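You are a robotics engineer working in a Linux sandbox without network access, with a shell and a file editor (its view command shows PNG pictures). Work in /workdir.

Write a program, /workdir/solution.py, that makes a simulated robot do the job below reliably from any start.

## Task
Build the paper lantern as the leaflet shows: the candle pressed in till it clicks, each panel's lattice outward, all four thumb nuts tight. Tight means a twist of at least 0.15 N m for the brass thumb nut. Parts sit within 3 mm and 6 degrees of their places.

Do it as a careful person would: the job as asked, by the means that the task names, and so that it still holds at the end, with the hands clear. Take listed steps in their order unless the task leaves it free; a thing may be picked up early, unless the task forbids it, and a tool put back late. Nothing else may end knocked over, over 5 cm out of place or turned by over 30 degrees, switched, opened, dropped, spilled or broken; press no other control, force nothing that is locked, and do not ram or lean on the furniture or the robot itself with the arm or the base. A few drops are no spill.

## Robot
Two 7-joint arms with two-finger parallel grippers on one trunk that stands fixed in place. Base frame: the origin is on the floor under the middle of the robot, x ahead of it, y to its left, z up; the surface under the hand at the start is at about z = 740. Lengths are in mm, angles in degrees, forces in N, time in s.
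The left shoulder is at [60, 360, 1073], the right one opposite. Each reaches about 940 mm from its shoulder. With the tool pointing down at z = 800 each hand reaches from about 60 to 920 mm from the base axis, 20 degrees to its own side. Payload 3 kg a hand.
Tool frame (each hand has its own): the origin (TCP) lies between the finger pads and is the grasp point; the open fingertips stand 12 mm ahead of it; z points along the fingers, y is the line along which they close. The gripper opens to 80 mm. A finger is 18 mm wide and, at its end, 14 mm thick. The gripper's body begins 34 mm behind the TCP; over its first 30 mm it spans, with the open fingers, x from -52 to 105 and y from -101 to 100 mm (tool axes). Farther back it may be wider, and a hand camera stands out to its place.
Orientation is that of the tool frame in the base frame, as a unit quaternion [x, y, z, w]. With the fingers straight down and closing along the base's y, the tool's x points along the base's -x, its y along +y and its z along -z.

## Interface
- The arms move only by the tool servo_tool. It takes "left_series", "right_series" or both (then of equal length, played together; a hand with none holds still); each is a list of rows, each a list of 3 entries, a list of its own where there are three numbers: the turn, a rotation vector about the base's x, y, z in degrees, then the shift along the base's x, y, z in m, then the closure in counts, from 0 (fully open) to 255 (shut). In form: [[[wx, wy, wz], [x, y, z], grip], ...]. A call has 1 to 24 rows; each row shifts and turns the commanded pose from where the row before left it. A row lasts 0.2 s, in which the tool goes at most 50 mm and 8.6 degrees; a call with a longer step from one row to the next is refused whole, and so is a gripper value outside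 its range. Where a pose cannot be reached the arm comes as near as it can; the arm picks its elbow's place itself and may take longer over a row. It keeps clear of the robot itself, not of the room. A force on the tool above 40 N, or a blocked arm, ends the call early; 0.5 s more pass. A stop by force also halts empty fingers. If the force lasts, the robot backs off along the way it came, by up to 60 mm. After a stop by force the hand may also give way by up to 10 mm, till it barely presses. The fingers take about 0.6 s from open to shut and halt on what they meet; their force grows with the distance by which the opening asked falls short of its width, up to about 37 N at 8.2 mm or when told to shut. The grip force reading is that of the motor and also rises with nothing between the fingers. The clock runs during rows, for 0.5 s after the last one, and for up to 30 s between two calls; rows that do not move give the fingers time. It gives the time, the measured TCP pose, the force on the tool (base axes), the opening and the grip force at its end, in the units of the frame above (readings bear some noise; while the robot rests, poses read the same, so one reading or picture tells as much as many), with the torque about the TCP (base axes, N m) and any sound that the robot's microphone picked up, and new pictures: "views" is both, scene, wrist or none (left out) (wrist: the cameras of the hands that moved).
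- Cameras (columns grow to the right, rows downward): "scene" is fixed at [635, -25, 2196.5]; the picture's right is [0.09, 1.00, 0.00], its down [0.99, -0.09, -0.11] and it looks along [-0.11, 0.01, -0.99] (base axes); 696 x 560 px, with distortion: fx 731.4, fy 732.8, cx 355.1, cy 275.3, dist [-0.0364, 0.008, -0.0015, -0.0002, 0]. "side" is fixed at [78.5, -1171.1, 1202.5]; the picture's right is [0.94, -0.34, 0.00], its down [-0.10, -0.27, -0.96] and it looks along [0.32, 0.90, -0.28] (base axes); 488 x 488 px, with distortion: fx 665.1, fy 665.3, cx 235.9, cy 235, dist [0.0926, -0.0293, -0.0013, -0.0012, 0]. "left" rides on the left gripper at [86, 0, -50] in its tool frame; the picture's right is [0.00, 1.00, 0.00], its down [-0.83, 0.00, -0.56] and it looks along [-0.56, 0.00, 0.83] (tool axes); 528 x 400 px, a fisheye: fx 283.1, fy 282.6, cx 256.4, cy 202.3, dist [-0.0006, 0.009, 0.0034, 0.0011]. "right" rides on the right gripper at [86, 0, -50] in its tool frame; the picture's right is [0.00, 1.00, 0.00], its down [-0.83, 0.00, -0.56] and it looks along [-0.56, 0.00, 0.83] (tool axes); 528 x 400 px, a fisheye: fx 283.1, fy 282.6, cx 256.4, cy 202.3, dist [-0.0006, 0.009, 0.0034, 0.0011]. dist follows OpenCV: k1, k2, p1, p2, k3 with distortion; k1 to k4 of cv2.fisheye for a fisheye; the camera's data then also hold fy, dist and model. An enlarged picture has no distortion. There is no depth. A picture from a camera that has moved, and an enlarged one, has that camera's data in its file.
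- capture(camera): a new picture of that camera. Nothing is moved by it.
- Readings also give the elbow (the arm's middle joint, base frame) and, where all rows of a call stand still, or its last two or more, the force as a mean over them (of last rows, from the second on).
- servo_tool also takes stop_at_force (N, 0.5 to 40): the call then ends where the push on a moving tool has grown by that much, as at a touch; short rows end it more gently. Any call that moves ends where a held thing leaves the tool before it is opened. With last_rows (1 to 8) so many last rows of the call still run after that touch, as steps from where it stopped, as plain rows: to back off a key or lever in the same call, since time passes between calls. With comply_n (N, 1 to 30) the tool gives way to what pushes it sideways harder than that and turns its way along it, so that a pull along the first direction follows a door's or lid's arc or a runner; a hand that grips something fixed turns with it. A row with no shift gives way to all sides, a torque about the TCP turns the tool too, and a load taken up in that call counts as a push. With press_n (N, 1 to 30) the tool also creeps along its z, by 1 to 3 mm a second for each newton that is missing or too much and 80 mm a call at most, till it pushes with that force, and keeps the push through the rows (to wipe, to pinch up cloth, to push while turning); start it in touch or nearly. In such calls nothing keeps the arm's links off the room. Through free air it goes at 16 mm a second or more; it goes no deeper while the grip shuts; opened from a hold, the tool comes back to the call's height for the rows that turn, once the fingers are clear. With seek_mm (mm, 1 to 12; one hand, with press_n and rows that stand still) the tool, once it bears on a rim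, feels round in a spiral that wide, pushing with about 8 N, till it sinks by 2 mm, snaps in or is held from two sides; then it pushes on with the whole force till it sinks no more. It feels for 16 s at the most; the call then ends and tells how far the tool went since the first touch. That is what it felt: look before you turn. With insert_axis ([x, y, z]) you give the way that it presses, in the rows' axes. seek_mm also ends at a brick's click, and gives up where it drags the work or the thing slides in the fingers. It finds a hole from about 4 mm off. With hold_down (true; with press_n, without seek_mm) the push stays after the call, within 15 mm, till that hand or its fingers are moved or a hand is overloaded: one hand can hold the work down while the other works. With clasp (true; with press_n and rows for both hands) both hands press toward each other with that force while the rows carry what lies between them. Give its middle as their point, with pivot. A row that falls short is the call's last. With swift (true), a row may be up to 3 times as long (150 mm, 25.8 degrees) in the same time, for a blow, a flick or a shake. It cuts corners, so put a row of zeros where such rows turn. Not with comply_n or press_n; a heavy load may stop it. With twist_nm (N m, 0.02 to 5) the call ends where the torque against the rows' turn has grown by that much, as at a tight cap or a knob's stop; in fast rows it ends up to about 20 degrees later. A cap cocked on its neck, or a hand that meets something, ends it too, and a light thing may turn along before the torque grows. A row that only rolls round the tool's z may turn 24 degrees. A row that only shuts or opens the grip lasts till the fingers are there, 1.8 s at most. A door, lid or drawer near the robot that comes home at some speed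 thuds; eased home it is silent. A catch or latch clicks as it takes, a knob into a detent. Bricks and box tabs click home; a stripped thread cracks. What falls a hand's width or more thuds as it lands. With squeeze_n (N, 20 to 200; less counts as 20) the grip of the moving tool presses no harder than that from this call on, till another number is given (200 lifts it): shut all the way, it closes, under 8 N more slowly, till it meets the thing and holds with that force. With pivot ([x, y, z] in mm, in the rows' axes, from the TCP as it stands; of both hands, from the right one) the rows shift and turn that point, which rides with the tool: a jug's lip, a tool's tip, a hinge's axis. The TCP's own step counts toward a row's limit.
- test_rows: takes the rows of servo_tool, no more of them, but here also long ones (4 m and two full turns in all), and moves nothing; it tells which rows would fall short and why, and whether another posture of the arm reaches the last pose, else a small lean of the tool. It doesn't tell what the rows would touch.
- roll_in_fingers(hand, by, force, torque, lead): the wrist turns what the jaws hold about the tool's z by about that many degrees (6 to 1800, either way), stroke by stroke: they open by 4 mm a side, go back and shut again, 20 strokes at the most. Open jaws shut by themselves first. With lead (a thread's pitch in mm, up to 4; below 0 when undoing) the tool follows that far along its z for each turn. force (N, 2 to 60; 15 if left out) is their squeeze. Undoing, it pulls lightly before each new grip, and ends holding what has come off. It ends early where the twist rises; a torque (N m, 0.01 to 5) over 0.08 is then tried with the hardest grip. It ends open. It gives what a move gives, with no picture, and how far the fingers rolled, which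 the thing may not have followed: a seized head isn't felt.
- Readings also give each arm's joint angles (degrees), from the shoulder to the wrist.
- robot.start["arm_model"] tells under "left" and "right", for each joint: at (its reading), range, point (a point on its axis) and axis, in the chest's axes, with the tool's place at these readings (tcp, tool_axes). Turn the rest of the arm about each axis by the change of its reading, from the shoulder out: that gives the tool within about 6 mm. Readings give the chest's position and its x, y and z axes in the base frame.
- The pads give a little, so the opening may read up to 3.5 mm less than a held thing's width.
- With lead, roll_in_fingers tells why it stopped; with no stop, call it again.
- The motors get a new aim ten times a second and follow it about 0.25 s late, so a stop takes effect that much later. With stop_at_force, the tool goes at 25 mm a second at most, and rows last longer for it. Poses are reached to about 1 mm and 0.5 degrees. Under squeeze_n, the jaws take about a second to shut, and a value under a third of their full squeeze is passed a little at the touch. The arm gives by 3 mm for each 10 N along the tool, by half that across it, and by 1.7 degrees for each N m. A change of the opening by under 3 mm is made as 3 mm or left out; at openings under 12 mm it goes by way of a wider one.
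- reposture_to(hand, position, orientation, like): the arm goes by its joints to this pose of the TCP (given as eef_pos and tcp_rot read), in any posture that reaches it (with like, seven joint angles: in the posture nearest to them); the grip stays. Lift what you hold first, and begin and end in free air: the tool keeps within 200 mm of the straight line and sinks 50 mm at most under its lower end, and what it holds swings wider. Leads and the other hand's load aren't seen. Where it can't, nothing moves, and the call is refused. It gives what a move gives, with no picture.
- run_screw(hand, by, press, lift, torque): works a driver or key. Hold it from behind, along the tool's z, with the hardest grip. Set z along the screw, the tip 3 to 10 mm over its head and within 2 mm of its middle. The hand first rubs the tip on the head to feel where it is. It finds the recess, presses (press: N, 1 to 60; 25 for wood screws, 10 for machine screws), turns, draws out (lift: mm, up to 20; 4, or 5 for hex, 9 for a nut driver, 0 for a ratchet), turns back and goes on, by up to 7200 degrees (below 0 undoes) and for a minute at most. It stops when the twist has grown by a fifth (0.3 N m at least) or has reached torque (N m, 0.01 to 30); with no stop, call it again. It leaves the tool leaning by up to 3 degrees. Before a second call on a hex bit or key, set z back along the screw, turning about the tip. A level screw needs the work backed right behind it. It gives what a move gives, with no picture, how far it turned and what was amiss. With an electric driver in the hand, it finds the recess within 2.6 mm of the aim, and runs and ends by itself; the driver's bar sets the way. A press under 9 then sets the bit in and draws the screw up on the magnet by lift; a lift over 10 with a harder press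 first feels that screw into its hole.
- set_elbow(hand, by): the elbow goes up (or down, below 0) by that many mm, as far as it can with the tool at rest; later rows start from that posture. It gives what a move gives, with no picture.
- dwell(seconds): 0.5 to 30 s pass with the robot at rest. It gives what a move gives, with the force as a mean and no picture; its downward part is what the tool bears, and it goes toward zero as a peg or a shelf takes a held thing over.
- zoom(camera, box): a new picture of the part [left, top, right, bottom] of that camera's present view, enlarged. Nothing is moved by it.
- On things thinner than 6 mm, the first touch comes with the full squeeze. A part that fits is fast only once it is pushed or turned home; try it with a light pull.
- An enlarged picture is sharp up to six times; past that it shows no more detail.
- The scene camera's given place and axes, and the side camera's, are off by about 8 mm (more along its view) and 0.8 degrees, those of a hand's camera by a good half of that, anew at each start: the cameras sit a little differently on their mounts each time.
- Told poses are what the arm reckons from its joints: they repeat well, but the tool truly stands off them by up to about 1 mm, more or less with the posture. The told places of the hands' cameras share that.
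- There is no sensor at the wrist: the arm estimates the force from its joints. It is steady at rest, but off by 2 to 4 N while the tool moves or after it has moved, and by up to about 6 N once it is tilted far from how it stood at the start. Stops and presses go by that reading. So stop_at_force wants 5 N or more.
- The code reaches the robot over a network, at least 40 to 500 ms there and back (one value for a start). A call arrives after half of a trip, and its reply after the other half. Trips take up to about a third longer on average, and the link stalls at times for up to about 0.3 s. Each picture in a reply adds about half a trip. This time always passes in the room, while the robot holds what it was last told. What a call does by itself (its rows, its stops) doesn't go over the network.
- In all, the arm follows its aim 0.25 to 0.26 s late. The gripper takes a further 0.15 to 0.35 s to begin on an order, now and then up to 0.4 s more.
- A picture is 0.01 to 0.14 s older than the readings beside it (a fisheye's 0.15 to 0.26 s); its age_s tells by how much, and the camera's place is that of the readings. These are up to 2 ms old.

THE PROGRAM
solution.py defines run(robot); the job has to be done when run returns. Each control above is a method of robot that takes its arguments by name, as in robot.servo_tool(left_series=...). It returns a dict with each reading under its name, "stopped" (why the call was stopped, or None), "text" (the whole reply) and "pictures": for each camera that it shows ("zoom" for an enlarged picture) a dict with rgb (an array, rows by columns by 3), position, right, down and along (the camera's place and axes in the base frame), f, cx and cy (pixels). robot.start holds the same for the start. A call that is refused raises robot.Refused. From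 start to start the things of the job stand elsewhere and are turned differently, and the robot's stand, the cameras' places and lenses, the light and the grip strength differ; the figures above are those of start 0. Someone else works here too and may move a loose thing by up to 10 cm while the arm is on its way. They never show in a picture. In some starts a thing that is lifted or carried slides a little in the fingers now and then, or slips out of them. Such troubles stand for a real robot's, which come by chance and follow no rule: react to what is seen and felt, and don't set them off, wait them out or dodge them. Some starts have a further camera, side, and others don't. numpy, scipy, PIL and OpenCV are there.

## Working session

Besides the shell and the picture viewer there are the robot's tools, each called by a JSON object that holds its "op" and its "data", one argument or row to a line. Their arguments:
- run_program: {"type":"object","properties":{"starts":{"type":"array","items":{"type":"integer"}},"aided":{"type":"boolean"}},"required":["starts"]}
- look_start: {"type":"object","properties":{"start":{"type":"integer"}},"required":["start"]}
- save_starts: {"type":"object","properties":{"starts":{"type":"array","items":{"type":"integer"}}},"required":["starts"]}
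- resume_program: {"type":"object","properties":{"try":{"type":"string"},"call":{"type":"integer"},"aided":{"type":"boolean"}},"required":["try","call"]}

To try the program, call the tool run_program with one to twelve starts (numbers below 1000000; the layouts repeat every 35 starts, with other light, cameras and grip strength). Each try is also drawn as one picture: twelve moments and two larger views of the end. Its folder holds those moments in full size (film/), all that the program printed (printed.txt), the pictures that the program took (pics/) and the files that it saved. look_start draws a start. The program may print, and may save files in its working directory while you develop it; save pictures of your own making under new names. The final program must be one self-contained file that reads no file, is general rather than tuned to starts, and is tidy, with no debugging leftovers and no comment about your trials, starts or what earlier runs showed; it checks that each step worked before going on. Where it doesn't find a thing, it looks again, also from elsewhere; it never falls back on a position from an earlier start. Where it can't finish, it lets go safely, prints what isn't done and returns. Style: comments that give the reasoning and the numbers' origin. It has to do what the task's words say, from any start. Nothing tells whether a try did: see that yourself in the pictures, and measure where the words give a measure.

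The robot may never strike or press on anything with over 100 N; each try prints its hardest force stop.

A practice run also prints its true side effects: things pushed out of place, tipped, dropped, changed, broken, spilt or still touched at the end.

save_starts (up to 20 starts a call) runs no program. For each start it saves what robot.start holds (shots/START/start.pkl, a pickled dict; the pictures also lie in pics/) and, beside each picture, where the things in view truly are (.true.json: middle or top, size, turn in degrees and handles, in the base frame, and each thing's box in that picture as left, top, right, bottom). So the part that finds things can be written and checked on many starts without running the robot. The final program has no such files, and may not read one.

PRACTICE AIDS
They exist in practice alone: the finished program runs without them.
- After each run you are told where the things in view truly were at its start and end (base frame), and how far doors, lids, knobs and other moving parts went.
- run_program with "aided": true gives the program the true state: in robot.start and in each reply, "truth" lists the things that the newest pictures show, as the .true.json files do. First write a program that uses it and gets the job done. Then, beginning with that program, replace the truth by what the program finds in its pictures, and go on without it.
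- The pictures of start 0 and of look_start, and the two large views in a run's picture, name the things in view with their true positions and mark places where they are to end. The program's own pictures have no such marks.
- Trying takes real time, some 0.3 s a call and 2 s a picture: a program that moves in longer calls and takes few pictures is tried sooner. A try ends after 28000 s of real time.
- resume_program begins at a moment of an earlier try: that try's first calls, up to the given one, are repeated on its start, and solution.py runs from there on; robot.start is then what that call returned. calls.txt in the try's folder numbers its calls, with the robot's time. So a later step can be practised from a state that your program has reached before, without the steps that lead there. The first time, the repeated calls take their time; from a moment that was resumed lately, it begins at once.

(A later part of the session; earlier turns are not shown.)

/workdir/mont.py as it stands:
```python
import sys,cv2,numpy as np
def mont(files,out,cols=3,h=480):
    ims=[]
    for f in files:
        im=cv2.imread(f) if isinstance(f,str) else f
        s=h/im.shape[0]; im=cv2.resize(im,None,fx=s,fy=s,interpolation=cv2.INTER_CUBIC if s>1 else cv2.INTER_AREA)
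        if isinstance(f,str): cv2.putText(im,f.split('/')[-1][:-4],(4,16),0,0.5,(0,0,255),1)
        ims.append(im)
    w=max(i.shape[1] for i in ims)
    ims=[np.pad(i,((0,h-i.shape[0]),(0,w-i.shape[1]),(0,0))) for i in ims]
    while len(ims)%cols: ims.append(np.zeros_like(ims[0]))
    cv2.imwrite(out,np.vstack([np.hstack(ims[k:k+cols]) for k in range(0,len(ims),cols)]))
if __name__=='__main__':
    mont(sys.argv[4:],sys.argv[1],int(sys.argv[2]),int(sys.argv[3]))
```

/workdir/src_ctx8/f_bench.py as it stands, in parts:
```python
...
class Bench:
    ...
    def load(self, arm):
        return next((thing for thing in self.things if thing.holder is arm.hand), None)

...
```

```bash
cd /workdir; for s in 31 49; do echo "=== $s"; grep -n -E '!!|STOP.*[a-z] heard|test_rows|joints|unwind' runs/035_start$s/log.txt | cut -c1-220 | head -70; done
```

```text
=== 31
34:  42     76 joints [  14   51   37   52  -28   84 -170] [-44 -30  11 140   6  69 -36]
36:  42     76 joints [  14   51   37   52  -28   84 -170] [-44 -30  11 140   6  69 -36]
62:  75    149   unwind left => None
69:  88    184     unwind right => None
86: 105    216 joints [-13 -30 -15 140  -8  70 -23] [ 34  21  13 104  -5  56 -23]
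92: 109    227   !! plan no grip takes the candle to its place
109: 127    255 joints [ 22  21 -22 106   6  55 -93] [ -6 -32 -21 140 -12  70 -20]
135: 159    313     STOP stopped in row 5 (left hand): the force on the tool changed by as much as was asked; the commanded pose now lies on the row's line, as far along as the tool got heard snap
137: 161    317 joints [-40 -30   9 140   5  69 -34] [ 20  -9   9 143   2  46  -2]
169: 188    360 joints [ 17  11  41 121 -10  50   2] [ -8 -31 -20 140 -10  70 -21]
202: 208    388 joints [  6  12  39 122  -8  40 -12] [ -8 -31 -20 140 -10  70 -21]
232: 235    425 joints [  -2   42   59   99  -43   47 -170] [ -8 -31 -20 140 -10  70 -21]
262: 259    458 joints [   7   34   54  109  -47   32 -154] [ -8 -31 -20 140 -10  70 -21]
306: 292    519 joints [-55 -31  21 140  11  70 -41] [  8 -21  20 153  10  47 -99]
331: 321    561 joints [-55 -31  21 140  11  70 -41] [ 16 -12  21 146   6  45   4]
356: 346    601 joints [-55 -31  21 140  11  70 -41] [  6  -9  16 143   4  46  -9]
383: 374    642 joints [-55 -31  21 140  11  70 -41] [ 26   0   5 132   0  48  93]
406: 398    678 joints [-55 -31  21 140  11  70 -41] [ 13 -26  16 150   8  56 -96]
448: 473   1016 joints [ 39  12   6 114  -2  54 103] [-33 -29   2 140   1  69 -32]
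=== 49
47:  42     85 joints [  14   52   36   49  -27   85 -171] [-48 -30  15 140   8  69 -37]
49:  42     85 joints [  14   52   36   49  -27   85 -171] [-48 -30  15 140   8  69 -37]
74:  75    163   unwind left => None
80:  88    197 unwind right => None
81:  88    197 joints [  2 -33 -28 140 -16  71 -16] [ -6 -31 -21 140 -12  70 -20]
87:  90    202   !! plan no grip takes the candle to its place
104: 105    227 joints [ 25  -1  -4 139   0  26   0] [ -6 -31 -21 140 -12  70 -20]
132: 130    275     STOP stopped in row 4 (left hand): the force on the tool changed by as much as was asked; the commanded pose now lies on the row's line, as far along as the tool got heard snap
134: 132    279 joints [ 57 -77 -55 134 -56 104  20] [ 20   1  10 131   0  48   0]
164: 159    327 joints [ 60 -81 -55 134 -58 107  21] [ -8 -31 -19 140 -10  70 -21]
169: 164    333   test_rows right hand would fall short: row 6, 7, 8, 9, 10 (row 6: joint 1 at its end (1 is at the shoulder); short by 24.0 mm and 4.0 degrees; another posture of the arm reaches the last pose)
170: 165    333   test_rows right hand would fall short: row 9, 10, 11, 12, 14, 15, 16, 17, 18 (row 9: joint 1, 7 at its end (1 is at the shoulder); short by 7.0 mm and 4.0 degrees; another posture of the arm reaches the
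198: 191    373 joints [ 60 -82 -55 134 -58 108  22] [ -8 -31 -19 140 -10  70 -21]
211: 201    390       !! lower the right arm fell short of its goal
213: 202    390       !! lower the right arm fell short of its goal
215: 204    393       !! lower the right arm fell short of its goal
217: 206    395       !! lower the right arm fell short of its goal
219: 207    396       !! lower the right arm fell short of its goal
221: 208    397       !! lower the right arm fell short of its goal
236: 223    418     !! put the post doesn't go into its place
237: 225    425 joints [ 48 -65 -55 136 -48  94  13] [ -8 -31 -19 140 -10  70 -21]
266: 250    463 joints [ 65  30 -16  91   9  60 -12] [ -8 -31 -19 140 -10  70 -21]
298: 275    498 joints [ 54  34 -16  84  10  63 -22] [ -8 -31 -19 140 -10  70 -21]
361: 321    578 joints [ 20 -40 -42 139 -27  75  -7] [  7  -9  21 143   6  46 -97]
386: 349    619 joints [ 20 -40 -42 139 -27  75  -7] [ 22  -2  15 135   1  46   6]
411: 376    662 joints [ 20 -40 -42 139 -27  75  -7] [ 14   2  10 131  -1  48  -6]
439: 407    709 joints [ 20 -40 -42 139 -27  75  -7] [ 33  10   0 119  -3  50  94]
461: 427    740 joints [ 20 -40 -42 139 -27  75  -7] [ 14  -3   9 127   1  56  -8]
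473: 438    769       STOP stopped in row 19 (right hand): the held thing left the tool; the commanded pose is now the measured one heard thud
474: 438    769       !! lower the right arm was stopped on its way: stopped in row 19 (right hand): the held thing left the tool; the commanded pose is now the measured one
475: 438    769     !! put the nut has slipped from the fingers
496: 454    807 joints [  28    6   -8  125    1   49 -129] [-37 -29   6 140   3  69 -33]
535: 516   1112 joints [45 28  9 90 -5 62 53] [-37 -29   6 140   3  69 -33]
539: 520   1119   !! plan no grip takes the nut to its place
556: 535   1153 joints [ -4 -12  32 146  23  42 -78] [-37 -29   6 140   3  69 -33]
593: 597   1395 joints [ 28  13  12 113  -3  54  45] [-37 -29   6 140   3  69 -33]
595: 597   1395   !! plan no grip takes the nut to its place
612: 612   1423 joints [ 27  15 -31 122 -30  25  68] [-37 -29   6 140   3  69 -33]
625: 625   1446       STOP stopped in row 4 (right hand): the held thing left the tool; the commanded pose is now the measured one heard None
626: 625   1446       !! lower the right arm was stopped on its way: stopped in row 4 (right hand): the held thing left the tool; the commanded pose is now the measured one
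627: 625   1446     !! put the nut has slipped from the fingers
642: 639   1476 joints [ -10   15   12  112   -4   53 -126] [-37 -29   6 140   3  69 -33]
644: 639   1476   !! plan no grip takes the nut to its place
646: 639   1476     !! plan no grip takes the nut to its place
647: 639   1476     !! plan no grip takes the nut to its place
648: 639   1476 joints [ -10   15   12  112   -4   53 -126] [-37 -29   6 140   3  69 -33]
650: 639   1476   !! plan no grip takes the nut to its place
652: 639   1476     !! plan no grip takes the nut to its place
653: 639   1476     !! plan no grip takes the nut to its place
654: 639   1476 joints [ -10   15   12  112   -4   53 -126] [-37 -29   6 140   3  69 -33]
656: 639   1476   !! plan no grip takes the nut to its place
658: 639   1476     !! plan no grip takes the nut to its place
659: 639   1476     !! plan no grip takes the nut to its place
660: 639   1476 joints [ -10   15   12  112   -4   53 -126] [-37 -29   6 140   3  69 -33]
662: 639   1476   !! plan no grip takes the nut to its place
664: 639   1476     !! plan no grip takes the nut to its place
665: 639   1476     !! plan no grip takes the nut to its place
666: 639   1476 joints [ -10   15   12  112   -4   53 -126] [-37 -29   6 140   3  69 -33]
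668: 639   1476   !! plan no grip takes the nut to its place
670: 639   1476     !! plan no grip takes the nut to its place
671: 639   1476     !! plan no grip takes the nut to its place
672: 639   1476 joints [ -10   15   12  112   -4   53 -126] [-37 -29   6 140   3  69 -33]
674: 639   1476   !! plan no grip takes the nut to its place
676: 639   1476     !! plan no grip takes the nut to its place
677: 639   1476     !! plan no grip takes the nut to its place
678: 639   1476 joints [ -10   15   12  112   -4   53 -126] [-37 -29   6 140   3  69 -33]
680: 639   1476   !! plan no grip takes the nut to its place
682: 639   1476     !! plan no grip takes the nut to its place
683: 639   1476     !! plan no grip takes the nut to its place
684: 639   1476 joints [ -10   15   12  112   -4   53 -126] [-37 -29   6 140   3  69 -33]
```

```bash
cd /workdir; python3 - <<'E'
import pickle,numpy as np
s=pickle.load(open('shots/0/start.pkl','rb'))
m=s['arm_model']
for k in m: 
    print(k)
    v=m[k]
    if isinstance(v,dict):
        for kk,vv in v.items(): print('  ',kk,vv)
    else: print(v)
print([k for k in s])
E
```

```text
left
   at [7.5, 6.34, 4.19, 113.59, -0.53, 60.07, 11.92]
   range [[-164.0, 164.0], [-99.0, 99.0], [-164.0, 164.0], [6.0, 174.0], [-164.0, 164.0], [-33.0, 179.0], [-209.0, 119.0]]
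   point [[60.0, 360.0, 0.0], [60.0, 360.0, 0.0], [94.6, 355.4, 314.1], [174.9, 338.8, 305.0], [540.9, 262.2, 185.0], [540.9, 262.2, 185.0], [627.1, 244.0, 78.0]]
   axis [[0.0, 0.0, -1.0], [0.1306, 0.9914, 0.0], [-0.1095, 0.0144, -0.9939], [0.2023, 0.9793, -0.0081], [-0.848, 0.1793, 0.4987], [0.2068, 0.9784, -0.0001], [-0.0002, 0.0002, 1.0]]
   slides [False, False, False, False, False, False, False]
   tcp [627.1, 243.9, -22.0]
   tool_axes [[-1.0, 0.0003, -0.0002], [0.0003, 1.0, -0.0002], [0.0002, -0.0002, -1.0]]
right
   at [12.75, -5.8, 5.27, 132.75, 0.78, 53.03, 17.75]
   range [[-164.0, 164.0], [-99.0, 99.0], [-164.0, 164.0], [6.0, 174.0], [-164.0, 164.0], [-33.0, 179.0], [-209.0, 119.0]]
   point [[60.0, -360.0, 0.0], [60.0, -360.0, 0.0], [28.9, -367.0, 314.4], [106.9, -341.6, 322.7], [446.4, -233.0, 157.7], [446.4, -233.0, 157.7], [530.2, -206.3, 50.7]]
   axis [[0.0, 0.0, 1.0], [-0.2206, 0.9754, 0.0], [-0.0986, -0.0223, 0.9949], [-0.3088, 0.9511, -0.0093], [0.7616, 0.2414, -0.6014], [-0.3011, 0.9536, 0.0016], [-0.0004, 0.0015, -1.0]]
   slides [False, False, False, False, False, False, False]
   tcp [530.2, -206.2, -49.3]
   tool_axes [[-1.0, 0.004, 0.0004], [0.004, 1.0, 0.0015], [-0.0004, 0.0015, -1.0]]
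['stopped', 'text', 'time_s', 'left_eef_pos', 'left_tcp_rot', 'left_ft_force', 'left_ft_torque', 'left_opening', 'left_finger_force', 'left_joint angles', 'left_elbow', 'right_eef_pos', 'right_tcp_rot', 'right_ft_force', 'right_ft_torque', 'right_opening', 'right_finger_force', 'right_joint angles', 'right_elbow', 'chest position', 'chest axes', 'pictures', 'arm_model']
```

```bash
cd /workdir; sed -n 470,530p runs/035_start31/log.txt | cut -c1-200; cat runs/035_start31/printed.txt | head -20; tail -12 runs/035_start31/calls.txt | cut -c1-200
```

```text
 494   1094     fit 1 nut:1.00 | nut(-1.9 -0.8 -2.2|-0.0 0.0 0.0) 
 499   1099     steer 5 miss [ 0.36  0.36 -0.6 ] lag [ 0.06  0.27 -0.82] q7 102.1 102 stretch 604
 500   1150     roll None 720.0 5 [429.3, 220.2, 928.1] F [-1.1, 0.4, -1.0] T [-0.01, -0.09, 0.0] None
 501   1150     fit 1 nut:0.89 | nut(-1.1 0.3 -2.0|-0.0 0.0 0.0) 
 503   1153     steer 2 miss [ 0.18  0.33 -0.1 ] lag [ 0.34  0.93 -0.31] q7 102.4 102 stretch 605
 504   1204     roll None 720.0 5 [430.3, 219.5, 928.4] F [-0.4, 1.3, -1.2] T [-0.13, -0.06, -0.01] None
 505   1204     fit 1 nut:0.87 | nut(0.7 -0.7 -1.9|-0.0 0.0 0.0) 
 509   1208     steer 4 miss [0.05 0.47 0.1 ] lag [-0.3   0.43  0.25] q7 102.7 102 stretch 604
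 510   1277     roll None 720.0 6 [431.5, 219.9, 928.6] F [-1.2, 2.4, -1.1] T [-0.27, -0.2, 0.01] None
 511   1277     fit 1 nut:0.91 | nut(-0.5 0.8 -0.4|-0.0 0.0 0.0) 
 512   1278     steer 1 miss [0.07 0.53 0.4 ] lag [0.23 0.19 0.4 ] q7 109.3 109 stretch 605
 519   1287     shut 23.1 29.7
 529   1296     twist  right => 0.20
 529   1296   > finish  right nut(430.7 221.2 913.6|-29.3 0.0 0.0) seat(433.3 220.2 914.0|90.7 0.0 0.0)
 529   1296     > release  right nut(430.7 221.2 913.6|-29.3 0.0 0.0) seat(433.3 220.2 914.0|90.7 0.0 0.0)
 532   1298     fit 1 nut:0.96 frame:1.00 candle:0.09 | base(-0.3 0.9 -0.7|1.5 0.0 0.0) nut(0.4 2.3 -0.7|1.5 0.0 0.0) 
 574   1336 end base(456.5 139.5 740.0|-27.8 0.0 0.0)
 574   1336 end post stand(821.2 -75.9 740.0|-2.1 0.0 0.0)
 574   1336 end post(375.4 114.5 770.0|-27.8 0.0 0.0)
 574   1336 end post(538.1 165.4 770.0|151.6 -0.0 0.1)
 574   1336 end post(429.1 220.8 770.0|-117.3 0.0 0.0)
 574   1336 end post(481.7 57.5 770.0|63.1 0.0 0.0)
 574   1336 end panel stand(698.3 300.5 740.0|-85.1 0.0 0.0)
 574   1336 end panel(428.5 86.5 770.0|-27.9 0.0 0.3)
 574   1336 end panel(509.5 111.5 770.0|61.9 0.0 0.4)
 574   1336 end panel(484.5 192.6 770.0|152.1 0.0 0.5)
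 574   1336 end panel(403.4 167.5 770.0|-117.8 0.0 -0.3)
 574   1336 end frame(455.4 139.6 900.0|-27.1 0.0 0.0)
 574   1336 end candle(456.1 140.0 772.5|152.2 -3.5 -0.1)
 574   1336 end nut(635.4 122.5 740.0|2.0 0.0 0.0)
 574   1336 end nut(479.5 58.2 914.0|-27.8 0.0 0.0)
 574   1336 end nut(431.0 220.6 914.0|92.2 0.0 0.0)
 574   1336 end nut(920.9 -253.7 740.0|7.0 0.0 0.0)
 574   1336 mount (4.5 4.3 -2.5|-0.2 0.4 -0.4)
 574   1336 mount (-1.9 1.8 -3.2|-0.3 0.7 -0.0)
Setback: the right arm fell short of its goal
Setback: the right arm fell short of its goal
Setback: the right arm fell short of its goal
Setback: the right arm fell short of its goal
Setback: the right arm fell short of its goal
Setback: the right arm fell short of its goal
Setback: the right arm fell short of its goal
Setback: the right arm fell short of its goal
Setback: the right arm fell short of its goal
Setback: the right arm fell short of its goal
Setback: the right arm fell short of its goal
Setback: the right arm fell short of its goal
Setback: the right arm fell short of its goal
Setback: the right arm fell short of its goal
Setback: the right arm fell short of its goal
Setback: the right arm fell short of its goal
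Setback: the right arm fell short of its goal
Setback: the right arm fell short of its goal
Setback: the right arm fell short of its goal
Setback: the right arm fell short of its goal
563 1326.1 s servo_tool
564 1327.0 s servo_tool
565 1327.9 s servo_tool
566 1328.7 s servo_tool
567 1329.6 s servo_tool
568 1330.4 s servo_tool
569 1331.3 s servo_tool
570 1332.2 s servo_tool
571 1333.1 s servo_tool
572 1333.9 s servo_tool
573 1334.8 s servo_tool
574 1335.6 s servo_tool
```

```bash
cd /workdir; sed -n '473,500p;535,560p;593,648p' runs/035_start49/log.txt | cut -c1-190
```

```text
 438    769       STOP stopped in row 19 (right hand): the held thing left the tool; the commanded pose is now the measured one heard thud
 438    769       !! lower the right arm was stopped on its way: stopped in row 19 (right hand): the held thing left the tool; the commanded pose is now the measured one
 438    769     !! put the nut has slipped from the fingers
 440    771 > look_for  nut(523.4 23.7 0.0|0.0 0.0 0.0) 
 447    787   fit 3 nut:0.15 base:0.66 post:0.66 post:0.71 post:0.74 panel:0.18 frame:0.83 candle:0.11 | base(0.1 0.6 -0.6|-0.2 0.0 0.0) nut(0.4 -1.1 -0.6|-0.2 0.0 0.0) f447_21
 447    787   hunt   nut(596.2 -176.7 757.1|43.4 -19.8 42.5) (0.0 0.0 0.0|0.0 0.0 0.0)  True => 1.55
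 447    787   hunt   nut(598.0 -189.1 768.9|28.1 -20.7 -128.9) (0.0 0.0 0.0|0.0 0.0 180.0)  True => 1.47
 447    787   hunt   nut(589.0 -184.7 765.0|97.1 51.8 79.7) (0.0 0.0 0.0|0.0 90.0 0.0)  True => 1.59
 447    787   > identify  nut(589.0 -184.7 765.0|97.1 51.8 79.7)
 454    807     hunt   nut(604.0 -195.5 740.0|-167.1 0.0 0.0) (0.0 0.0 0.0|0.0 0.0 0.0)  False => 2.79
 454    807     fit 3 nut:0.77 | nut(2.5 0.1 -2.1|2.5 0.0 0.0) 
 454    807     hunt   nut(603.8 -195.8 757.0|-26.8 0.0 180.0) (0.0 0.0 0.0|0.0 0.0 180.0)  False => 2.82
 454    807     fit 3 nut:0.85 | nut(-1.8 1.0 1.1|1.6 0.0 0.0) 
 454    807     hunt   nut(593.3 -194.3 752.1|-8.2 90.0 0.0) (0.0 0.0 0.0|0.0 90.0 0.0)  False => 2.62
 454    807     fit 3 nut:0.28 | nut(0.1 -1.4 0.6|0.0 0.0 -0.2) f454_22
 454    807     hunt   nut(603.8 -195.4 740.5|174.9 -0.4 -2.1) (0.0 0.0 0.0|0.0 0.0 0.0)  True => 2.80
 454    807     fit 3 nut:0.93 | nut(1.1 0.5 -6.2|0.5 3.5 -0.0) 
 454    807     hunt   nut(604.4 -195.2 759.4|-26.9 2.9 177.6) (0.0 0.0 0.0|0.0 0.0 180.0)  True => 2.84
 454    807     fit 3 nut:0.83 | nut(-1.8 1.5 4.4|0.7 4.0 3.2) 
 454    807     hunt   nut(594.6 -191.1 754.8|-162.2 73.7 -130.5) (0.0 0.0 0.0|0.0 90.0 0.0)  True => 2.68
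 454    807     fit 3 nut:0.56 | nut(3.3 1.1 0.0|1.6 14.1 -0.3) f454_23
 454    807   identify => True
 454    807 look_for => True
 454    807 joints [  28    6   -8  125    1   49 -129] [-37 -29   6 140   3  69 -33]
 454    807 > fit_nut 
 455    807   plan     => right nut(820.6 -255.1 740.0|3.8 0.0 0.0) grip(0.0 0.0 18.5|150.0 0.0 180.0)c0.1 seat(483.3 181.4 914.0|89.3 0.0 0.0)
 459    824   fit 1 nut:1.00 | nut(0.7 1.3 -0.4|6.1 0.0 0.0) 
 460    824   plan     => right nut(821.3 -253.7 740.0|9.9 0.0 0.0) grip(0.0 0.0 18.5|-135.0 0.0 -180.0)c0.1 seat(483.3 181.4 914.0|89.3 0.0 0.0)
 516   1112 joints [45 28  9 90 -5 62 53] [-37 -29   6 140   3  69 -33]
 516   1112 > fit_nut 
 517   1112   plan     => right nut(622.6 -42.4 740.0|3.9 0.0 0.0) grip(0.0 0.0 18.5|-90.0 0.0 180.0)c0.1 seat(524.3 17.6 914.0|-31.3 0.0 0.0)
 520   1119   fit 1 nut:1.00 | nut(0.4 0.3 -0.7|-5.3 0.0 0.0) 
 520   1119   !! plan no grip takes the nut to its place
 520   1119   > move_aside  
 521   1119     plan     => right nut(622.9 -42.0 740.0|-1.4 0.0 0.0) grip(0.0 0.0 16.0|-90.0 10.0 180.0)c1.2 seat(455.0 -135.0 740.0|-1.2 0.0 0.0)
 524   1133     fit 1 nut:1.00 | nut(0.4 -0.1 -0.2|1.8 0.0 0.0) 
 524   1133     > grasp  right nut(623.3 -42.2 740.0|0.4 0.0 0.0) grip(0.0 0.0 16.0|-90.0 10.0 180.0)c1.2
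 525   1135       steer 1 miss [ 0.19 -0.66 -0.69] lag [-0.4  -0.41 -0.25] q7 -63.0 -61 stretch 551
 527   1138       shut 23.2 35.5
 527   1138     grasp => [0. 0. 1.]
 529   1140     fit 1 nut:0.97 | nut(-0.1 1.4 -1.0|-0.0 0.0 0.0) 
 529   1140     gauge_load  right nut(623.8 -40.8 763.6|0.2 0.1 0.1) => 0.97
 529   1140     > put  right nut(623.8 -40.8 763.6|0.2 0.1 0.1) seat(455.0 -135.0 740.0|-1.2 0.0 0.0)
 529   1140       > lower  right nut(623.8 -40.8 763.6|0.2 0.1 0.1) seat(455.0 -135.0 740.0|-1.2 0.0 0.0) 0 0 False
 531   1145         steer 1 miss [-0.1  -0.34  0.6 ] lag [-0.23 -0.5   0.09] q7 -69.1 -59 stretch 361
 532   1147         touch stopped in row 6 (  F [-0.1, 0.4, 1.5] T [-0.13, -0.06, 0.2] o 23.2
 532   1147         sink_to right (455.1 -136.9 752.2|-91.2 10.0 180.0) 6 => 3.70
 532   1147       lower => True
 532   1147     > release  right nut(455.3 -134.8 738.7|-1.4 -0.0 0.1) seat(455.0 -135.0 740.0|-1.2 0.0 0.0)
 535   1153 joints [ -4 -12  32 146  23  42 -78] [-37 -29   6 140   3  69 -33]
 535   1153 > fit_nut 
 536   1153   plan     => right nut(455.0 -135.0 740.0|-1.2 0.0 0.0) grip(0.0 0.0 18.5|-90.0 0.0 180.0)c0.1 seat(524.3 17.6 914.0|-31.3 0.0 0.0)
 539   1162   fit 1 nut:1.00 | nut(0.6 -0.9 -0.8|4.8 0.0 0.0) 
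 539   1162   > grasp  right nut(455.5 -135.9 740.0|3.5 0.0 0.0) grip(0.0 0.0 18.5|-90.0 0.0 180.0)c0.1
 597   1395 joints [ 28  13  12 113  -3  54  45] [-37 -29   6 140   3  69 -33]
 597   1395 > fit_nut 
 597   1395   !! plan no grip takes the nut to its place
 597   1395   > move_aside  
 598   1395     plan     => right nut(862.7 -99.7 740.0|-6.7 0.0 0.0) grip(0.0 0.0 16.0|165.0 30.0 180.0)c3.8 seat(695.0 -410.0 740.0|-29.2 0.0 0.0)
 601   1402     fit 1 nut:1.00 | nut(0.0 2.0 -0.5|-3.7 0.0 0.0) 
 601   1402     > grasp  right nut(862.9 -97.8 740.0|-10.4 0.0 0.0) grip(0.0 0.0 16.0|165.0 30.0 180.0)c3.8
 602   1404       steer 1 miss [ 0.43 -0.45  0.21] lag [0.74 0.71 0.86] q7 64.4 44 stretch 705
 604   1407       shut 22.7 35.8
 604   1407     grasp => [0. 0. 1.]
 606   1409     fit 1 nut:0.89 | nut(4.5 -1.4 -1.4|-0.0 0.0 -0.0) 
 606   1409     gauge_load  right nut(867.4 -99.7 763.0|-10.2 0.2 -0.0) => 0.89
 606   1409     > put  right nut(867.4 -99.7 763.0|-10.2 0.2 -0.0) seat(695.0 -410.0 740.0|-29.2 0.0 0.0)
 606   1409       > lower  right nut(867.4 -99.7 763.0|-10.2 0.2 -0.0) seat(695.0 -410.0 740.0|-29.2 0.0 0.0) 0 0 False
 608   1414         steer 1 miss [ 0.19  0.17 -0.59] lag [0.53 0.12 1.01] q7 81.1 40 stretch 495
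 609   1416         touch stopped in row 7 (  F [-0.2, 0.3, 1.6] T [-0.02, -0.02, 0.06] o 22.7
 609   1416         sink_to right (691.8 -406.7 752.3|135.8 30.0 180.0) 6 => 3.39
 609   1416       lower => True
 609   1416     > release  right nut(695.7 -410.0 738.4|-29.1 -0.0 0.0) seat(695.0 -410.0 740.0|-29.2 0.0 0.0)
 612   1423 joints [ 27  15 -31 122 -30  25  68] [-37 -29   6 140   3  69 -33]
 612   1423 > fit_nut 
 613   1423   plan     => right nut(695.0 -410.0 740.0|-29.2 0.0 0.0) grip(0.0 0.0 18.5|-120.0 0.0 -180.0)c0.1 seat(587.8 120.9 914.0|-30.5 0.0 0.0)
 616   1431   fit 1 nut:1.00 | nut(-3.6 0.9 -0.6|4.6 0.0 0.0) 
 617   1431   plan     => right nut(692.2 -407.5 740.0|-24.6 0.0 0.0) grip(0.0 0.0 18.5|-120.0 0.0 -180.0)c0.1 seat(587.8 120.9 914.0|-30.5 0.0 0.0)
 618   1435   > grasp  right nut(692.2 -407.5 740.0|-24.6 0.0 0.0) grip(0.0 0.0 18.5|-120.0 0.0 -180.0)c0.1
 620   1438     steer 2 miss [ 0.34  0.05 -0.49] lag [ 0.08 -0.27 -0.59] q7 -40.9 -40 stretch 552
 622   1442     shut 23.2 36.1
 622   1442   grasp => [0. 0. 1.]
 624   1443   fit 1 nut:0.91 | nut(0.6 1.1 -1.0|-0.0 0.0 0.0) 
 624   1443   gauge_load  right nut(693.7 -406.8 763.8|-24.7 0.0 -0.1) => 0.91
 624   1443   > put  right nut(693.7 -406.8 763.8|-24.7 0.0 -0.1) seat(587.8 120.9 914.0|-30.5 0.0 0.0)
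 624   1443     > lower  right nut(693.7 -406.8 763.8|-24.7 0.0 -0.1) seat(587.8 120.9 914.0|-30.5 0.0 0.0) 0 0 False
 625   1446       STOP stopped in row 4 (right hand): the held thing left the tool; the commanded pose is now the measured one heard None
 625   1446       !! lower the right arm was stopped on its way: stopped in row 4 (right hand): the held thing left the tool; the commanded pose is now the measured one
 625   1446     !! put the nut has slipped from the fingers
 627   1449 > look_for  nut(693.1 -406.2 0.0|0.0 0.0 0.0) 
 633   1459   fit 3 nut:0.18 base:0.99 post:0.75 post:0.85 post:0.96 frame:0.84 nut:0.80 nut:0.33 | base(1.1 1.5 -1.1|-0.5 0.0 0.0) nut(1.6 1.2 -1.1|-0.5 0.0 0.0) f633_24
 633   1459   hunt   nut(682.1 -367.3 740.2|-8.7 -1.4 1.0) (0.0 0.0 0.0|0.0 0.0 0.0)  True => 2.36
 633   1459   hunt   nut(681.3 -365.8 757.1|-16.2 0.3 -179.7) (0.0 0.0 0.0|0.0 0.0 180.0)  True => 2.47
 633   1459   hunt   nut(673.8 -361.0 752.1|-131.3 86.1 -91.4) (0.0 0.0 0.0|0.0 90.0 0.0)  True => 2.41
 633   1459   > identify  nut(681.3 -365.8 757.1|-16.2 0.3 -179.7)
 639   1476     hunt   nut(682.5 -365.1 740.0|171.5 0.0 0.0) (0.0 0.0 0.0|0.0 0.0 0.0)  False => 2.85
 639   1476     fit 3 nut:0.85 | nut(2.4 0.8 -2.5|2.0 0.0 0.0) 
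 639   1476     hunt   nut(682.4 -365.5 757.0|147.4 0.0 180.0) (0.0 0.0 0.0|0.0 0.0 180.0)  False => 2.86
 639   1476     fit 3 nut:0.98 | nut(1.8 -1.3 0.6|0.8 0.0 0.0) 
 639   1476     hunt   nut(673.4 -361.1 752.1|-30.2 90.0 0.0) (0.0 0.0 0.0|0.0 90.0 0.0)  False => 2.67
 639   1476     fit 3 nut:0.35 | nut(0.5 -1.4 -0.1|0.0 0.0 -3.4) f639_25
 639   1476   identify => True
 639   1476 look_for => True
 639   1476 joints [ -10   15   12  112   -4   53 -126] [-37 -29   6 140   3  69 -33]
 639   1476 > fit_nut 
 639   1476   !! plan no grip takes the nut to its place
 639   1476   > move_aside  
 639   1476     !! plan no grip takes the nut to its place
 639   1476     !! plan no grip takes the nut to its place
 639   1476 joints [ -10   15   12  112   -4   53 -126] [-37 -29   6 140   3  69 -33]
```

```bash
cd /workdir; grep ' end ' runs/035_start49/log.txt | grep nut; ls runs/035_start49 | head -60 | tr '\n' ' '; cat x_resume.py; cat t_d4.py
```

```text
 640   1498 end nut(525.5 16.5 914.0|-30.5 0.0 0.0)
 640   1498 end nut(602.6 -195.5 734.3|175.2 3.1 -2.1)
 640   1498 end nut(680.2 -365.6 757.0|146.6 0.0 180.0)
 640   1498 end nut(484.0 181.0 914.0|89.5 0.0 0.0)
calls.txt f119_10.jpg f14_0.jpg f14_1.jpg f14_2.jpg f14_3.jpg f14_4.jpg f14_5.jpg f14_6.jpg f14_7.jpg f14_8.jpg f14_9.jpg f289_11.jpg f289_12.jpg f289_13.jpg f289_14.jpg f289_15.jpg f306_16.jpg f306_17.jpg f306_18.jpg f306_19.jpg f306_20.jpg f447_21.jpg f454_22.jpg f454_23.jpg f633_24.jpg f639_25.jpg film film.png log.txt pics printed.txt solution.py state440.pkl state627.pkl step105.pkl step132.pkl step159.pkl step191.pkl step225.pkl step250.pkl step275.pkl step321.pkl step349.pkl step376.pkl step407.pkl step42.pkl step427.pkl step454.pkl step516.pkl step535.pkl step597.pkl step612.pkl step639.pkl step88.pkl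 def load_state(f,robot):
    D=pickle.load(open(f,'rb')); b=Lantern(robot); T=[]
    for k,p,h,ho,fi in D['things']:
        t=Thing(k,p); t.home=h; T.append(t)
    for t,(k,p,h,ho,fi) in zip(T,D['things']):
        t.holder=None if ho is None else (T[ho] if isinstance(ho,int) else [a.hand for a in b.arms if a.name==ho][0])
        if fi: b.fitted.append(t)
    b.things=T; b.base=b.of_kind('base')[0]
    for a,(m,bal,aim,cl,lens) in zip(b.arms,D['arms']):
        a.mount.pose=m; a.balance=bal; a.closure=cl; a.lens=Lens.__new__(Lens); vars(a.lens).update(lens)
    b.clutter,b.table,b.field,b.work_spot,b.panels_sorted=D['clutter'].astype(float),D['table'],D['field'],D['work'],D['sorted']; b.calibrated=b.surveyed=True
    return b
def truth(robot,cam,name):
    T=robot.capture(camera=cam)['truth']
    if isinstance(T,dict): T=sum(T.values(),[])
    return [t for t in T if name in t['name']]
from sv import *
b=load_state('runs/035_start24/step359.pkl')
th,=b.loose('panel'); print(pp(th.pose), pp(b.base.pose))
seats=b.vacant('panel',[pose(yaw=90 * k) @ pose(0, -PITCH, BASE_TOP) for k in range(4)],b.base)(None,th); s=seats[0]; print(pp(s.pose))
ob=b.obstacles(th)
for a in b.arms:
  for g in GRIPS['panel']:
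    if g.cost<1.7:
        T=th.pose@g.place; E=s.pose@g.place
        print(a.name,pp(g.place),round(a.stretch(T)),round(a.wrist_turn(T)),round(column_room(a,T,g.opening,ob),1),'|',round(a.stretch(E)),round(a.wrist_turn(E)),round(column_room(a,E,g.opening,ob,158),1))
```

```bash
cd /workdir; grep -n -E '!!|heard (thud|[a-z])' runs/035_start28/log.txt | cut -c1-200 | head; grep -n 'look_for' runs/035_start28/log.txt | head -3; n=$(grep -n '> look_for' runs/035_start28/log.txt | head -1 | cut -d: -f1); sed -n "$((n-22)),$((n+16))p" runs/035_start28/log.txt | cut -c1-210
```

```text
74:  89    178   !! plan no grip takes the candle to its place
87: 103    200     !! move_aside the candle did not lie in the fingers as it should
94: 106    206   !! plan no grip takes the candle to its place
147: 154    289     STOP stopped in row 4 (left hand): the force on the tool changed by as much as was asked; the commanded pose now lies on the row's line, as far along as the tool got heard snap
389: 365    573       !! lower the left arm was stopped on its way: stopped in row 4 (left hand): the held thing left the tool; the commanded pose is now the measured one
390: 365    573     !! put the panel has slipped from the fingers
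391: 367    575 > look_for  panel(721.7 171.0 0.0|0.0 0.0 0.0) 
512: 451    798 look_for => False
 345    544       fit 1 panel:0.99 base:0.77 post:0.12 post:0.94 post:0.79 post:0.94 panel:1.00 candle:0.95 | base(0.4 0.1 -0.2|-0.0 0.0 0.0) post(-1.0 -0.3 -0.2|1.1 -0.0 -0.1) post(-0.1 -0.6 -0.2|0.6 -0.0 0.2)
 345    544       line_up  left panel(538.3 -23.2 904.2|51.2 -0.0 0.0) seat(537.7 -22.8 770.0|51.3 0.0 0.0) => True True
 348    547       steer 3 miss [0.02 0.33 0.33] lag [ 0.26  0.78 -0.1 ] q7 93.0 90 stretch 550
 350    554       touch stopped in row 4 (  F [0.1, 0.9, 0.9] T [0.1, 0.04, -0.01] o 3.9
 350    554       sink_to left (538.1 -23.8 889.4|-128.5 0.9 179.9) 6 => 5.37
 350    554     lower => True
 350    554   > finish  left panel(538.8 -23.5 770.4|51.2 0.0 0.1) seat(537.7 -22.8 770.0|51.3 0.0 0.0)
 350    554     > release  left panel(538.8 -23.5 770.4|51.2 0.0 0.1) seat(537.7 -22.8 770.0|51.3 0.0 0.0)
 353    557     fit 1 panel:1.00 base:0.88 post:0.96 post:0.56 post:0.97 panel:1.00 candle:0.83 | base(-0.0 -0.3 0.0|0.1 0.0 0.0) panel(-0.2 0.0 0.0|0.1 0.0 0.3) 
 354    558 joints [ -8 -31 -19 140 -10  70 -21] [ 29  17  10 110  -5  54  94]
 354    558 > fit_panel 
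 355    558   plan     => left panel(730.0 177.0 748.0|-52.2 0.0 1.8) grip(-15.0 0.0 114.0|180.0 0.0 180.0)c0.6 seat(528.2 61.4 770.0|141.4 0.0 0.0)
 358    564   fit 1 panel:1.00 panel stand:0.97 | panel stand(-0.5 -0.0 0.0|0.0 0.0 0.0) panel(0.1 -0.0 0.0|0.0 0.0 1.7) 
 358    564   > grasp  left panel(730.0 176.8 748.0|-52.2 0.0 1.7) grip(-15.0 0.0 114.0|180.0 0.0 180.0)c0.6
 361    567     steer 3 miss [ 0.18 -0.32  0.04] lag [ 0.88 -0.26  0.16] q7 -29.2 -37 stretch 589
 363    570     shut 4.5 28.8
 363    570   grasp => [-0.02 -0.02  1.  ]
 364    572   > put  left panel(729.1 176.8 772.8|-52.1 -0.0 2.1) seat(528.2 61.4 770.0|141.4 0.0 0.0)
 364    572     > lower  left panel(729.1 176.8 772.8|-52.1 -0.0 2.1) seat(528.2 61.4 770.0|141.4 0.0 0.0) 0 0 False
 365    573       STOP stopped in row 4 (left hand): the held thing left the tool; the commanded pose is now the measured one heard None
 365    573       !! lower the left arm was stopped on its way: stopped in row 4 (left hand): the held thing left the tool; the commanded pose is now the measured one
 365    573     !! put the panel has slipped from the fingers
 367    575 > look_for  panel(721.7 171.0 0.0|0.0 0.0 0.0) 
 373    584   fit 3 panel:0.21 base:0.89 post:0.26 post:0.95 post:0.78 post:0.80 panel:0.31 panel:0.82 panel:0.33 | base(-2.0 -0.5 0.6|0.1 0.0 0.0) panel(2.1 0.5 0.6|-0.2 0.0 -1.1) 
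 373    584   fit 3 panel:0.51 panel stand:0.90 | panel stand(-0.7 -1.1 -0.3|0.0 0.0 0.0) panel(0.2 -1.3 -0.3|-0.2 0.0 0.1) f373_4
 373    584   fit 3 panel:0.38 panel stand:0.90 | panel stand(-0.7 -1.1 -0.5|-0.1 0.0 0.0) panel(-0.0 -1.0 -0.5|-5.1 0.0 0.6) 
 373    584   fit 3 panel:0.51 panel stand:0.91 | panel stand(-0.6 -1.1 -0.5|0.1 0.0 0.0) panel(-0.5 -1.1 -0.5|2.3 0.0 -1.4) 
 373    584   hunt   panel(874.4 85.1 982.5|99.9 5.2 140.6) (0.0 0.0 0.0|0.0 0.0 90.0)  True => 1.29
 373    584   hunt   panel(975.5 90.4 883.0|90.1 -1.5 -49.2) (0.0 0.0 0.0|0.0 0.0 -90.0)  True => 1.31
 373    584   > identify  panel(975.5 90.4 883.0|90.1 -1.5 -49.2)
 379    599     hunt   panel(879.1 129.6 742.2|73.7 0.0 90.0) (0.0 0.0 0.0|0.0 0.0 90.0)  False => -0.15
 379    599     fit 3 panel:0.06 | panel(2.7 -0.0 1.3|-0.0 -2.1 0.0) f379_5
 379    599     hunt   panel(870.7 93.6 742.2|-98.9 0.0 -90.0) (0.0 0.0 0.0|0.0 0.0 -90.0)  False => -0.31
 379    599     fit 3 panel:0.02 | panel(-4.2 -0.0 1.9|-0.0 3.8 -0.0) f379_6
 379    599     hunt   panel(905.7 108.8 958.2|78.0 33.2 136.6) (0.0 0.0 0.0|0.0 0.0 90.0)  True => 1.59
 379    599     fit 3 panel:0.18 | panel(-0.6 0.5 1.1|-0.1 2.2 0.9) f379_7
 379    599     hunt   panel(979.5 35.0 890.1|71.0 42.3 -46.6) (0.0 0.0 0.0|0.0 0.0 -90.0)  True => 1.46
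 379    599     fit 3 panel:0.16 | panel(3.6 -0.0 0.1|1.6 -2.7 0.1) f379_8
 379    599   identify => False
```

```bash
cd /workdir; ls runs/035_start28/*.jpg | head -12 | tr '\n' ' '; python3 mont.py m.png 2 520 runs/035_start28/f373_4.jpg runs/035_start49/f447_21.jpg
```

```text
runs/035_start28/f100_0.jpg runs/035_start28/f123_1.jpg runs/035_start28/f201_2.jpg runs/035_start28/f204_3.jpg runs/035_start28/f373_4.jpg runs/035_start28/f379_5.jpg runs/035_start28/f379_6.jpg runs/035_start28/f379_7.jpg runs/035_start28/f379_8.jpg runs/035_start28/f385_10.jpg runs/035_start28/f385_11.jpg runs/035_start28/f385_12.jpg 
```

View /workdir/m.png

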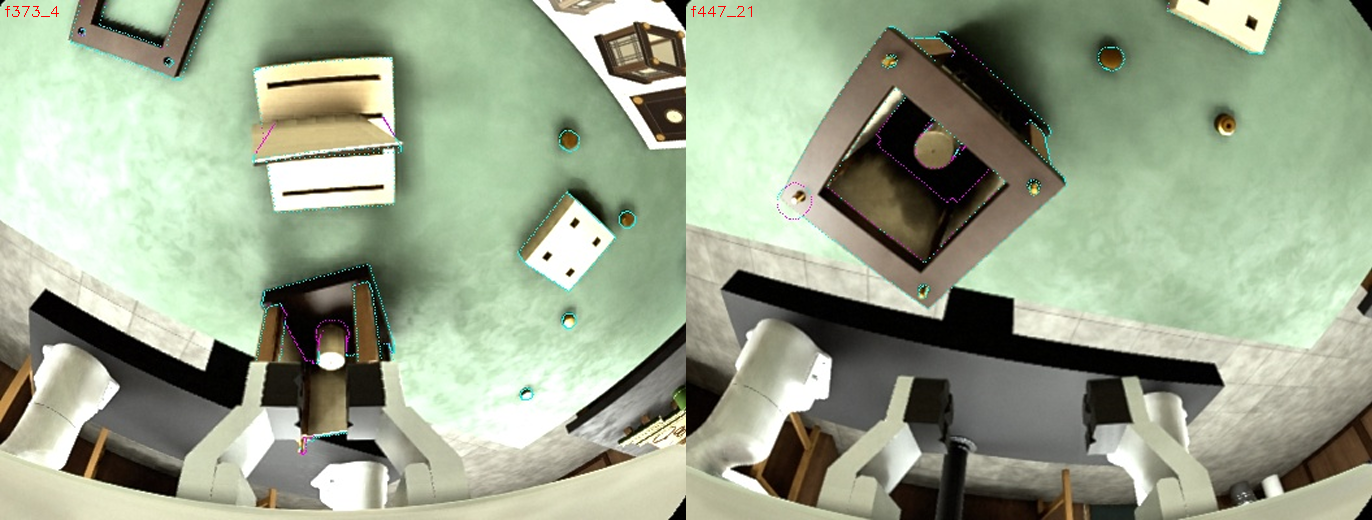

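```bash
cd /workdir; grep -n -E 'search|find_any|!!' runs/035_start38/log.txt | cut -c1-150 | head -40; grep ' end ' runs/035_start38/log.txt | grep -E 'nut|stand'; ls runs/035_start38/pics/*.png | sort -t/ -k4 -n | tail -14 | tr '\n' ' '
```

```text
2:  14     21   search base(716.8 -63.5 740.0|-6.7 0.0 0.0) 0.58
18:  42     72   search post stand(695.0 -251.2 740.0|-18.3 0.0 0.0) 0.61
20:  42     72   search panel stand(701.6 135.8 740.0|-90.0 0.0 0.0) 0.48
22:  42     72   search frame(570.0 321.5 740.0|-8.3 0.0 0.0) 0.74
24:  42     72   search candle(708.7 -419.2 758.0|1.7 90.0 0.0) 0.55
26:  42     72   search nut(462.6 -81.3 740.0|0.0 0.0 0.0) 0.64
28:  42     72   search nut(803.1 -245.9 740.0|0.0 0.0 0.0) 0.63
30:  42     72   search nut(580.4 -189.1 740.0|0.0 0.0 0.0) 0.65
138: 162    314   !! fit_post the post did not lie in the fingers as it should
440: 459    937     !! grasp the fingers closed to 37.0 mm, not on the nut
446: 466    950     search nut(634.5 -163.2 740.0|8.7 0.0 0.0) 0.72
524: 585   1410   search nut(463.6 -81.0 740.0|0.0 0.0 0.0) 0.66
526: 585   1410   !! plan no grip takes the nut to its place
531: 595   1432       > find_anywhere  nut(464.1 -81.1 740.0|-1.2 0.0 0.0)
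532: 608   1450         search nut(1073.5 522.8 740.0|-1.2 0.0 0.0) 0.38
535: 608   1450         search nut(1073.5 529.4 740.0|-1.2 0.0 0.0) 0.38
538: 608   1450         search nut(793.5 186.6 740.0|-1.2 0.0 0.0) 0.36
541: 622   1476         !! find_anywhere the nut is not to be seen
544: 622   1476   !! plan no grip takes the nut to its place
549: 633   1506       > find_anywhere  nut(464.1 -81.1 740.0|-1.2 0.0 0.0)
550: 646   1524         search nut(1073.5 531.8 740.0|-1.2 0.0 0.0) 0.36
553: 660   1549         search nut(816.5 165.8 740.0|-1.2 0.0 0.0) 0.39
556: 660   1549         search nut(816.5 146.2 740.0|-1.2 0.0 0.0) 0.38
559: 660   1549         !! find_anywhere the nut is not to be seen
562: 660   1549   !! plan no grip takes the nut to its place
567: 671   1581       > find_anywhere  nut(464.1 -81.1 740.0|-1.2 0.0 0.0)
568: 684   1599         search nut(793.5 166.2 740.0|-1.2 0.0 0.0) 0.38
571: 684   1599         search nut(793.5 181.2 740.0|-1.2 0.0 0.0) 0.38
574: 698   1625         !! find_anywhere the nut is not to be seen
577: 698   1625   !! plan no grip takes the nut to its place
582: 709   1652       > find_anywhere  nut(464.1 -81.1 740.0|-1.2 0.0 0.0)
583: 722   1670         search nut(793.5 167.8 740.0|-1.2 0.0 0.0) 0.34
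586: 722   1670         search nut(816.5 133.7 740.0|-1.2 0.0 0.0) 0.37
589: 728   1685         !! find_anywhere the right arm fell short of its goal
592: 729   1689   !! plan no grip takes the nut to its place
597: 739   1712       > find_anywhere  nut(464.1 -81.1 740.0|-1.2 0.0 0.0)
598: 752   1731         search nut(1073.5 591.2 740.0|-1.2 0.0 0.0) 0.38
601: 752   1731         search nut(1073.5 509.7 740.0|-1.2 0.0 0.0) 0.38
604: 758   1744         !! find_anywhere the right arm fell short of its goal
607: 759   1748   !! plan no grip takes the nut to its place
1144   2490 end post stand(696.7 -251.1 740.0|-19.5 0.0 0.0)
1144   2490 end panel stand(704.9 137.2 740.0|-89.9 0.0 0.0)
1144   2490 end nut(454.0 -35.9 914.0|-39.2 0.0 0.0)
1144   2490 end nut(436.4 134.6 914.0|80.8 0.0 0.0)
1144   2490 end nut(361.4 40.6 914.0|80.8 0.0 0.0)
1144   2490 end nut(464.1 -81.1 740.0|-1.2 0.0 0.0)
runs/035_start38/pics/1177_right.png runs/035_start38/pics/1179_right.png runs/035_start38/pics/1185_zoom.png runs/035_start38/pics/1187_right.png runs/035_start38/pics/1189_right.png runs/035_start38/pics/1191_right.png runs/035_start38/pics/1193_right.png runs/035_start38/pics/1195_right.png runs/035_start38/pics/1197_right.png runs/035_start38/pics/1200_left.png runs/035_start38/pics/1202_left.png runs/035_start38/pics/1204_left.png runs/035_start38/pics/1207_right.png runs/035_start38/pics/1209_right.png 
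```

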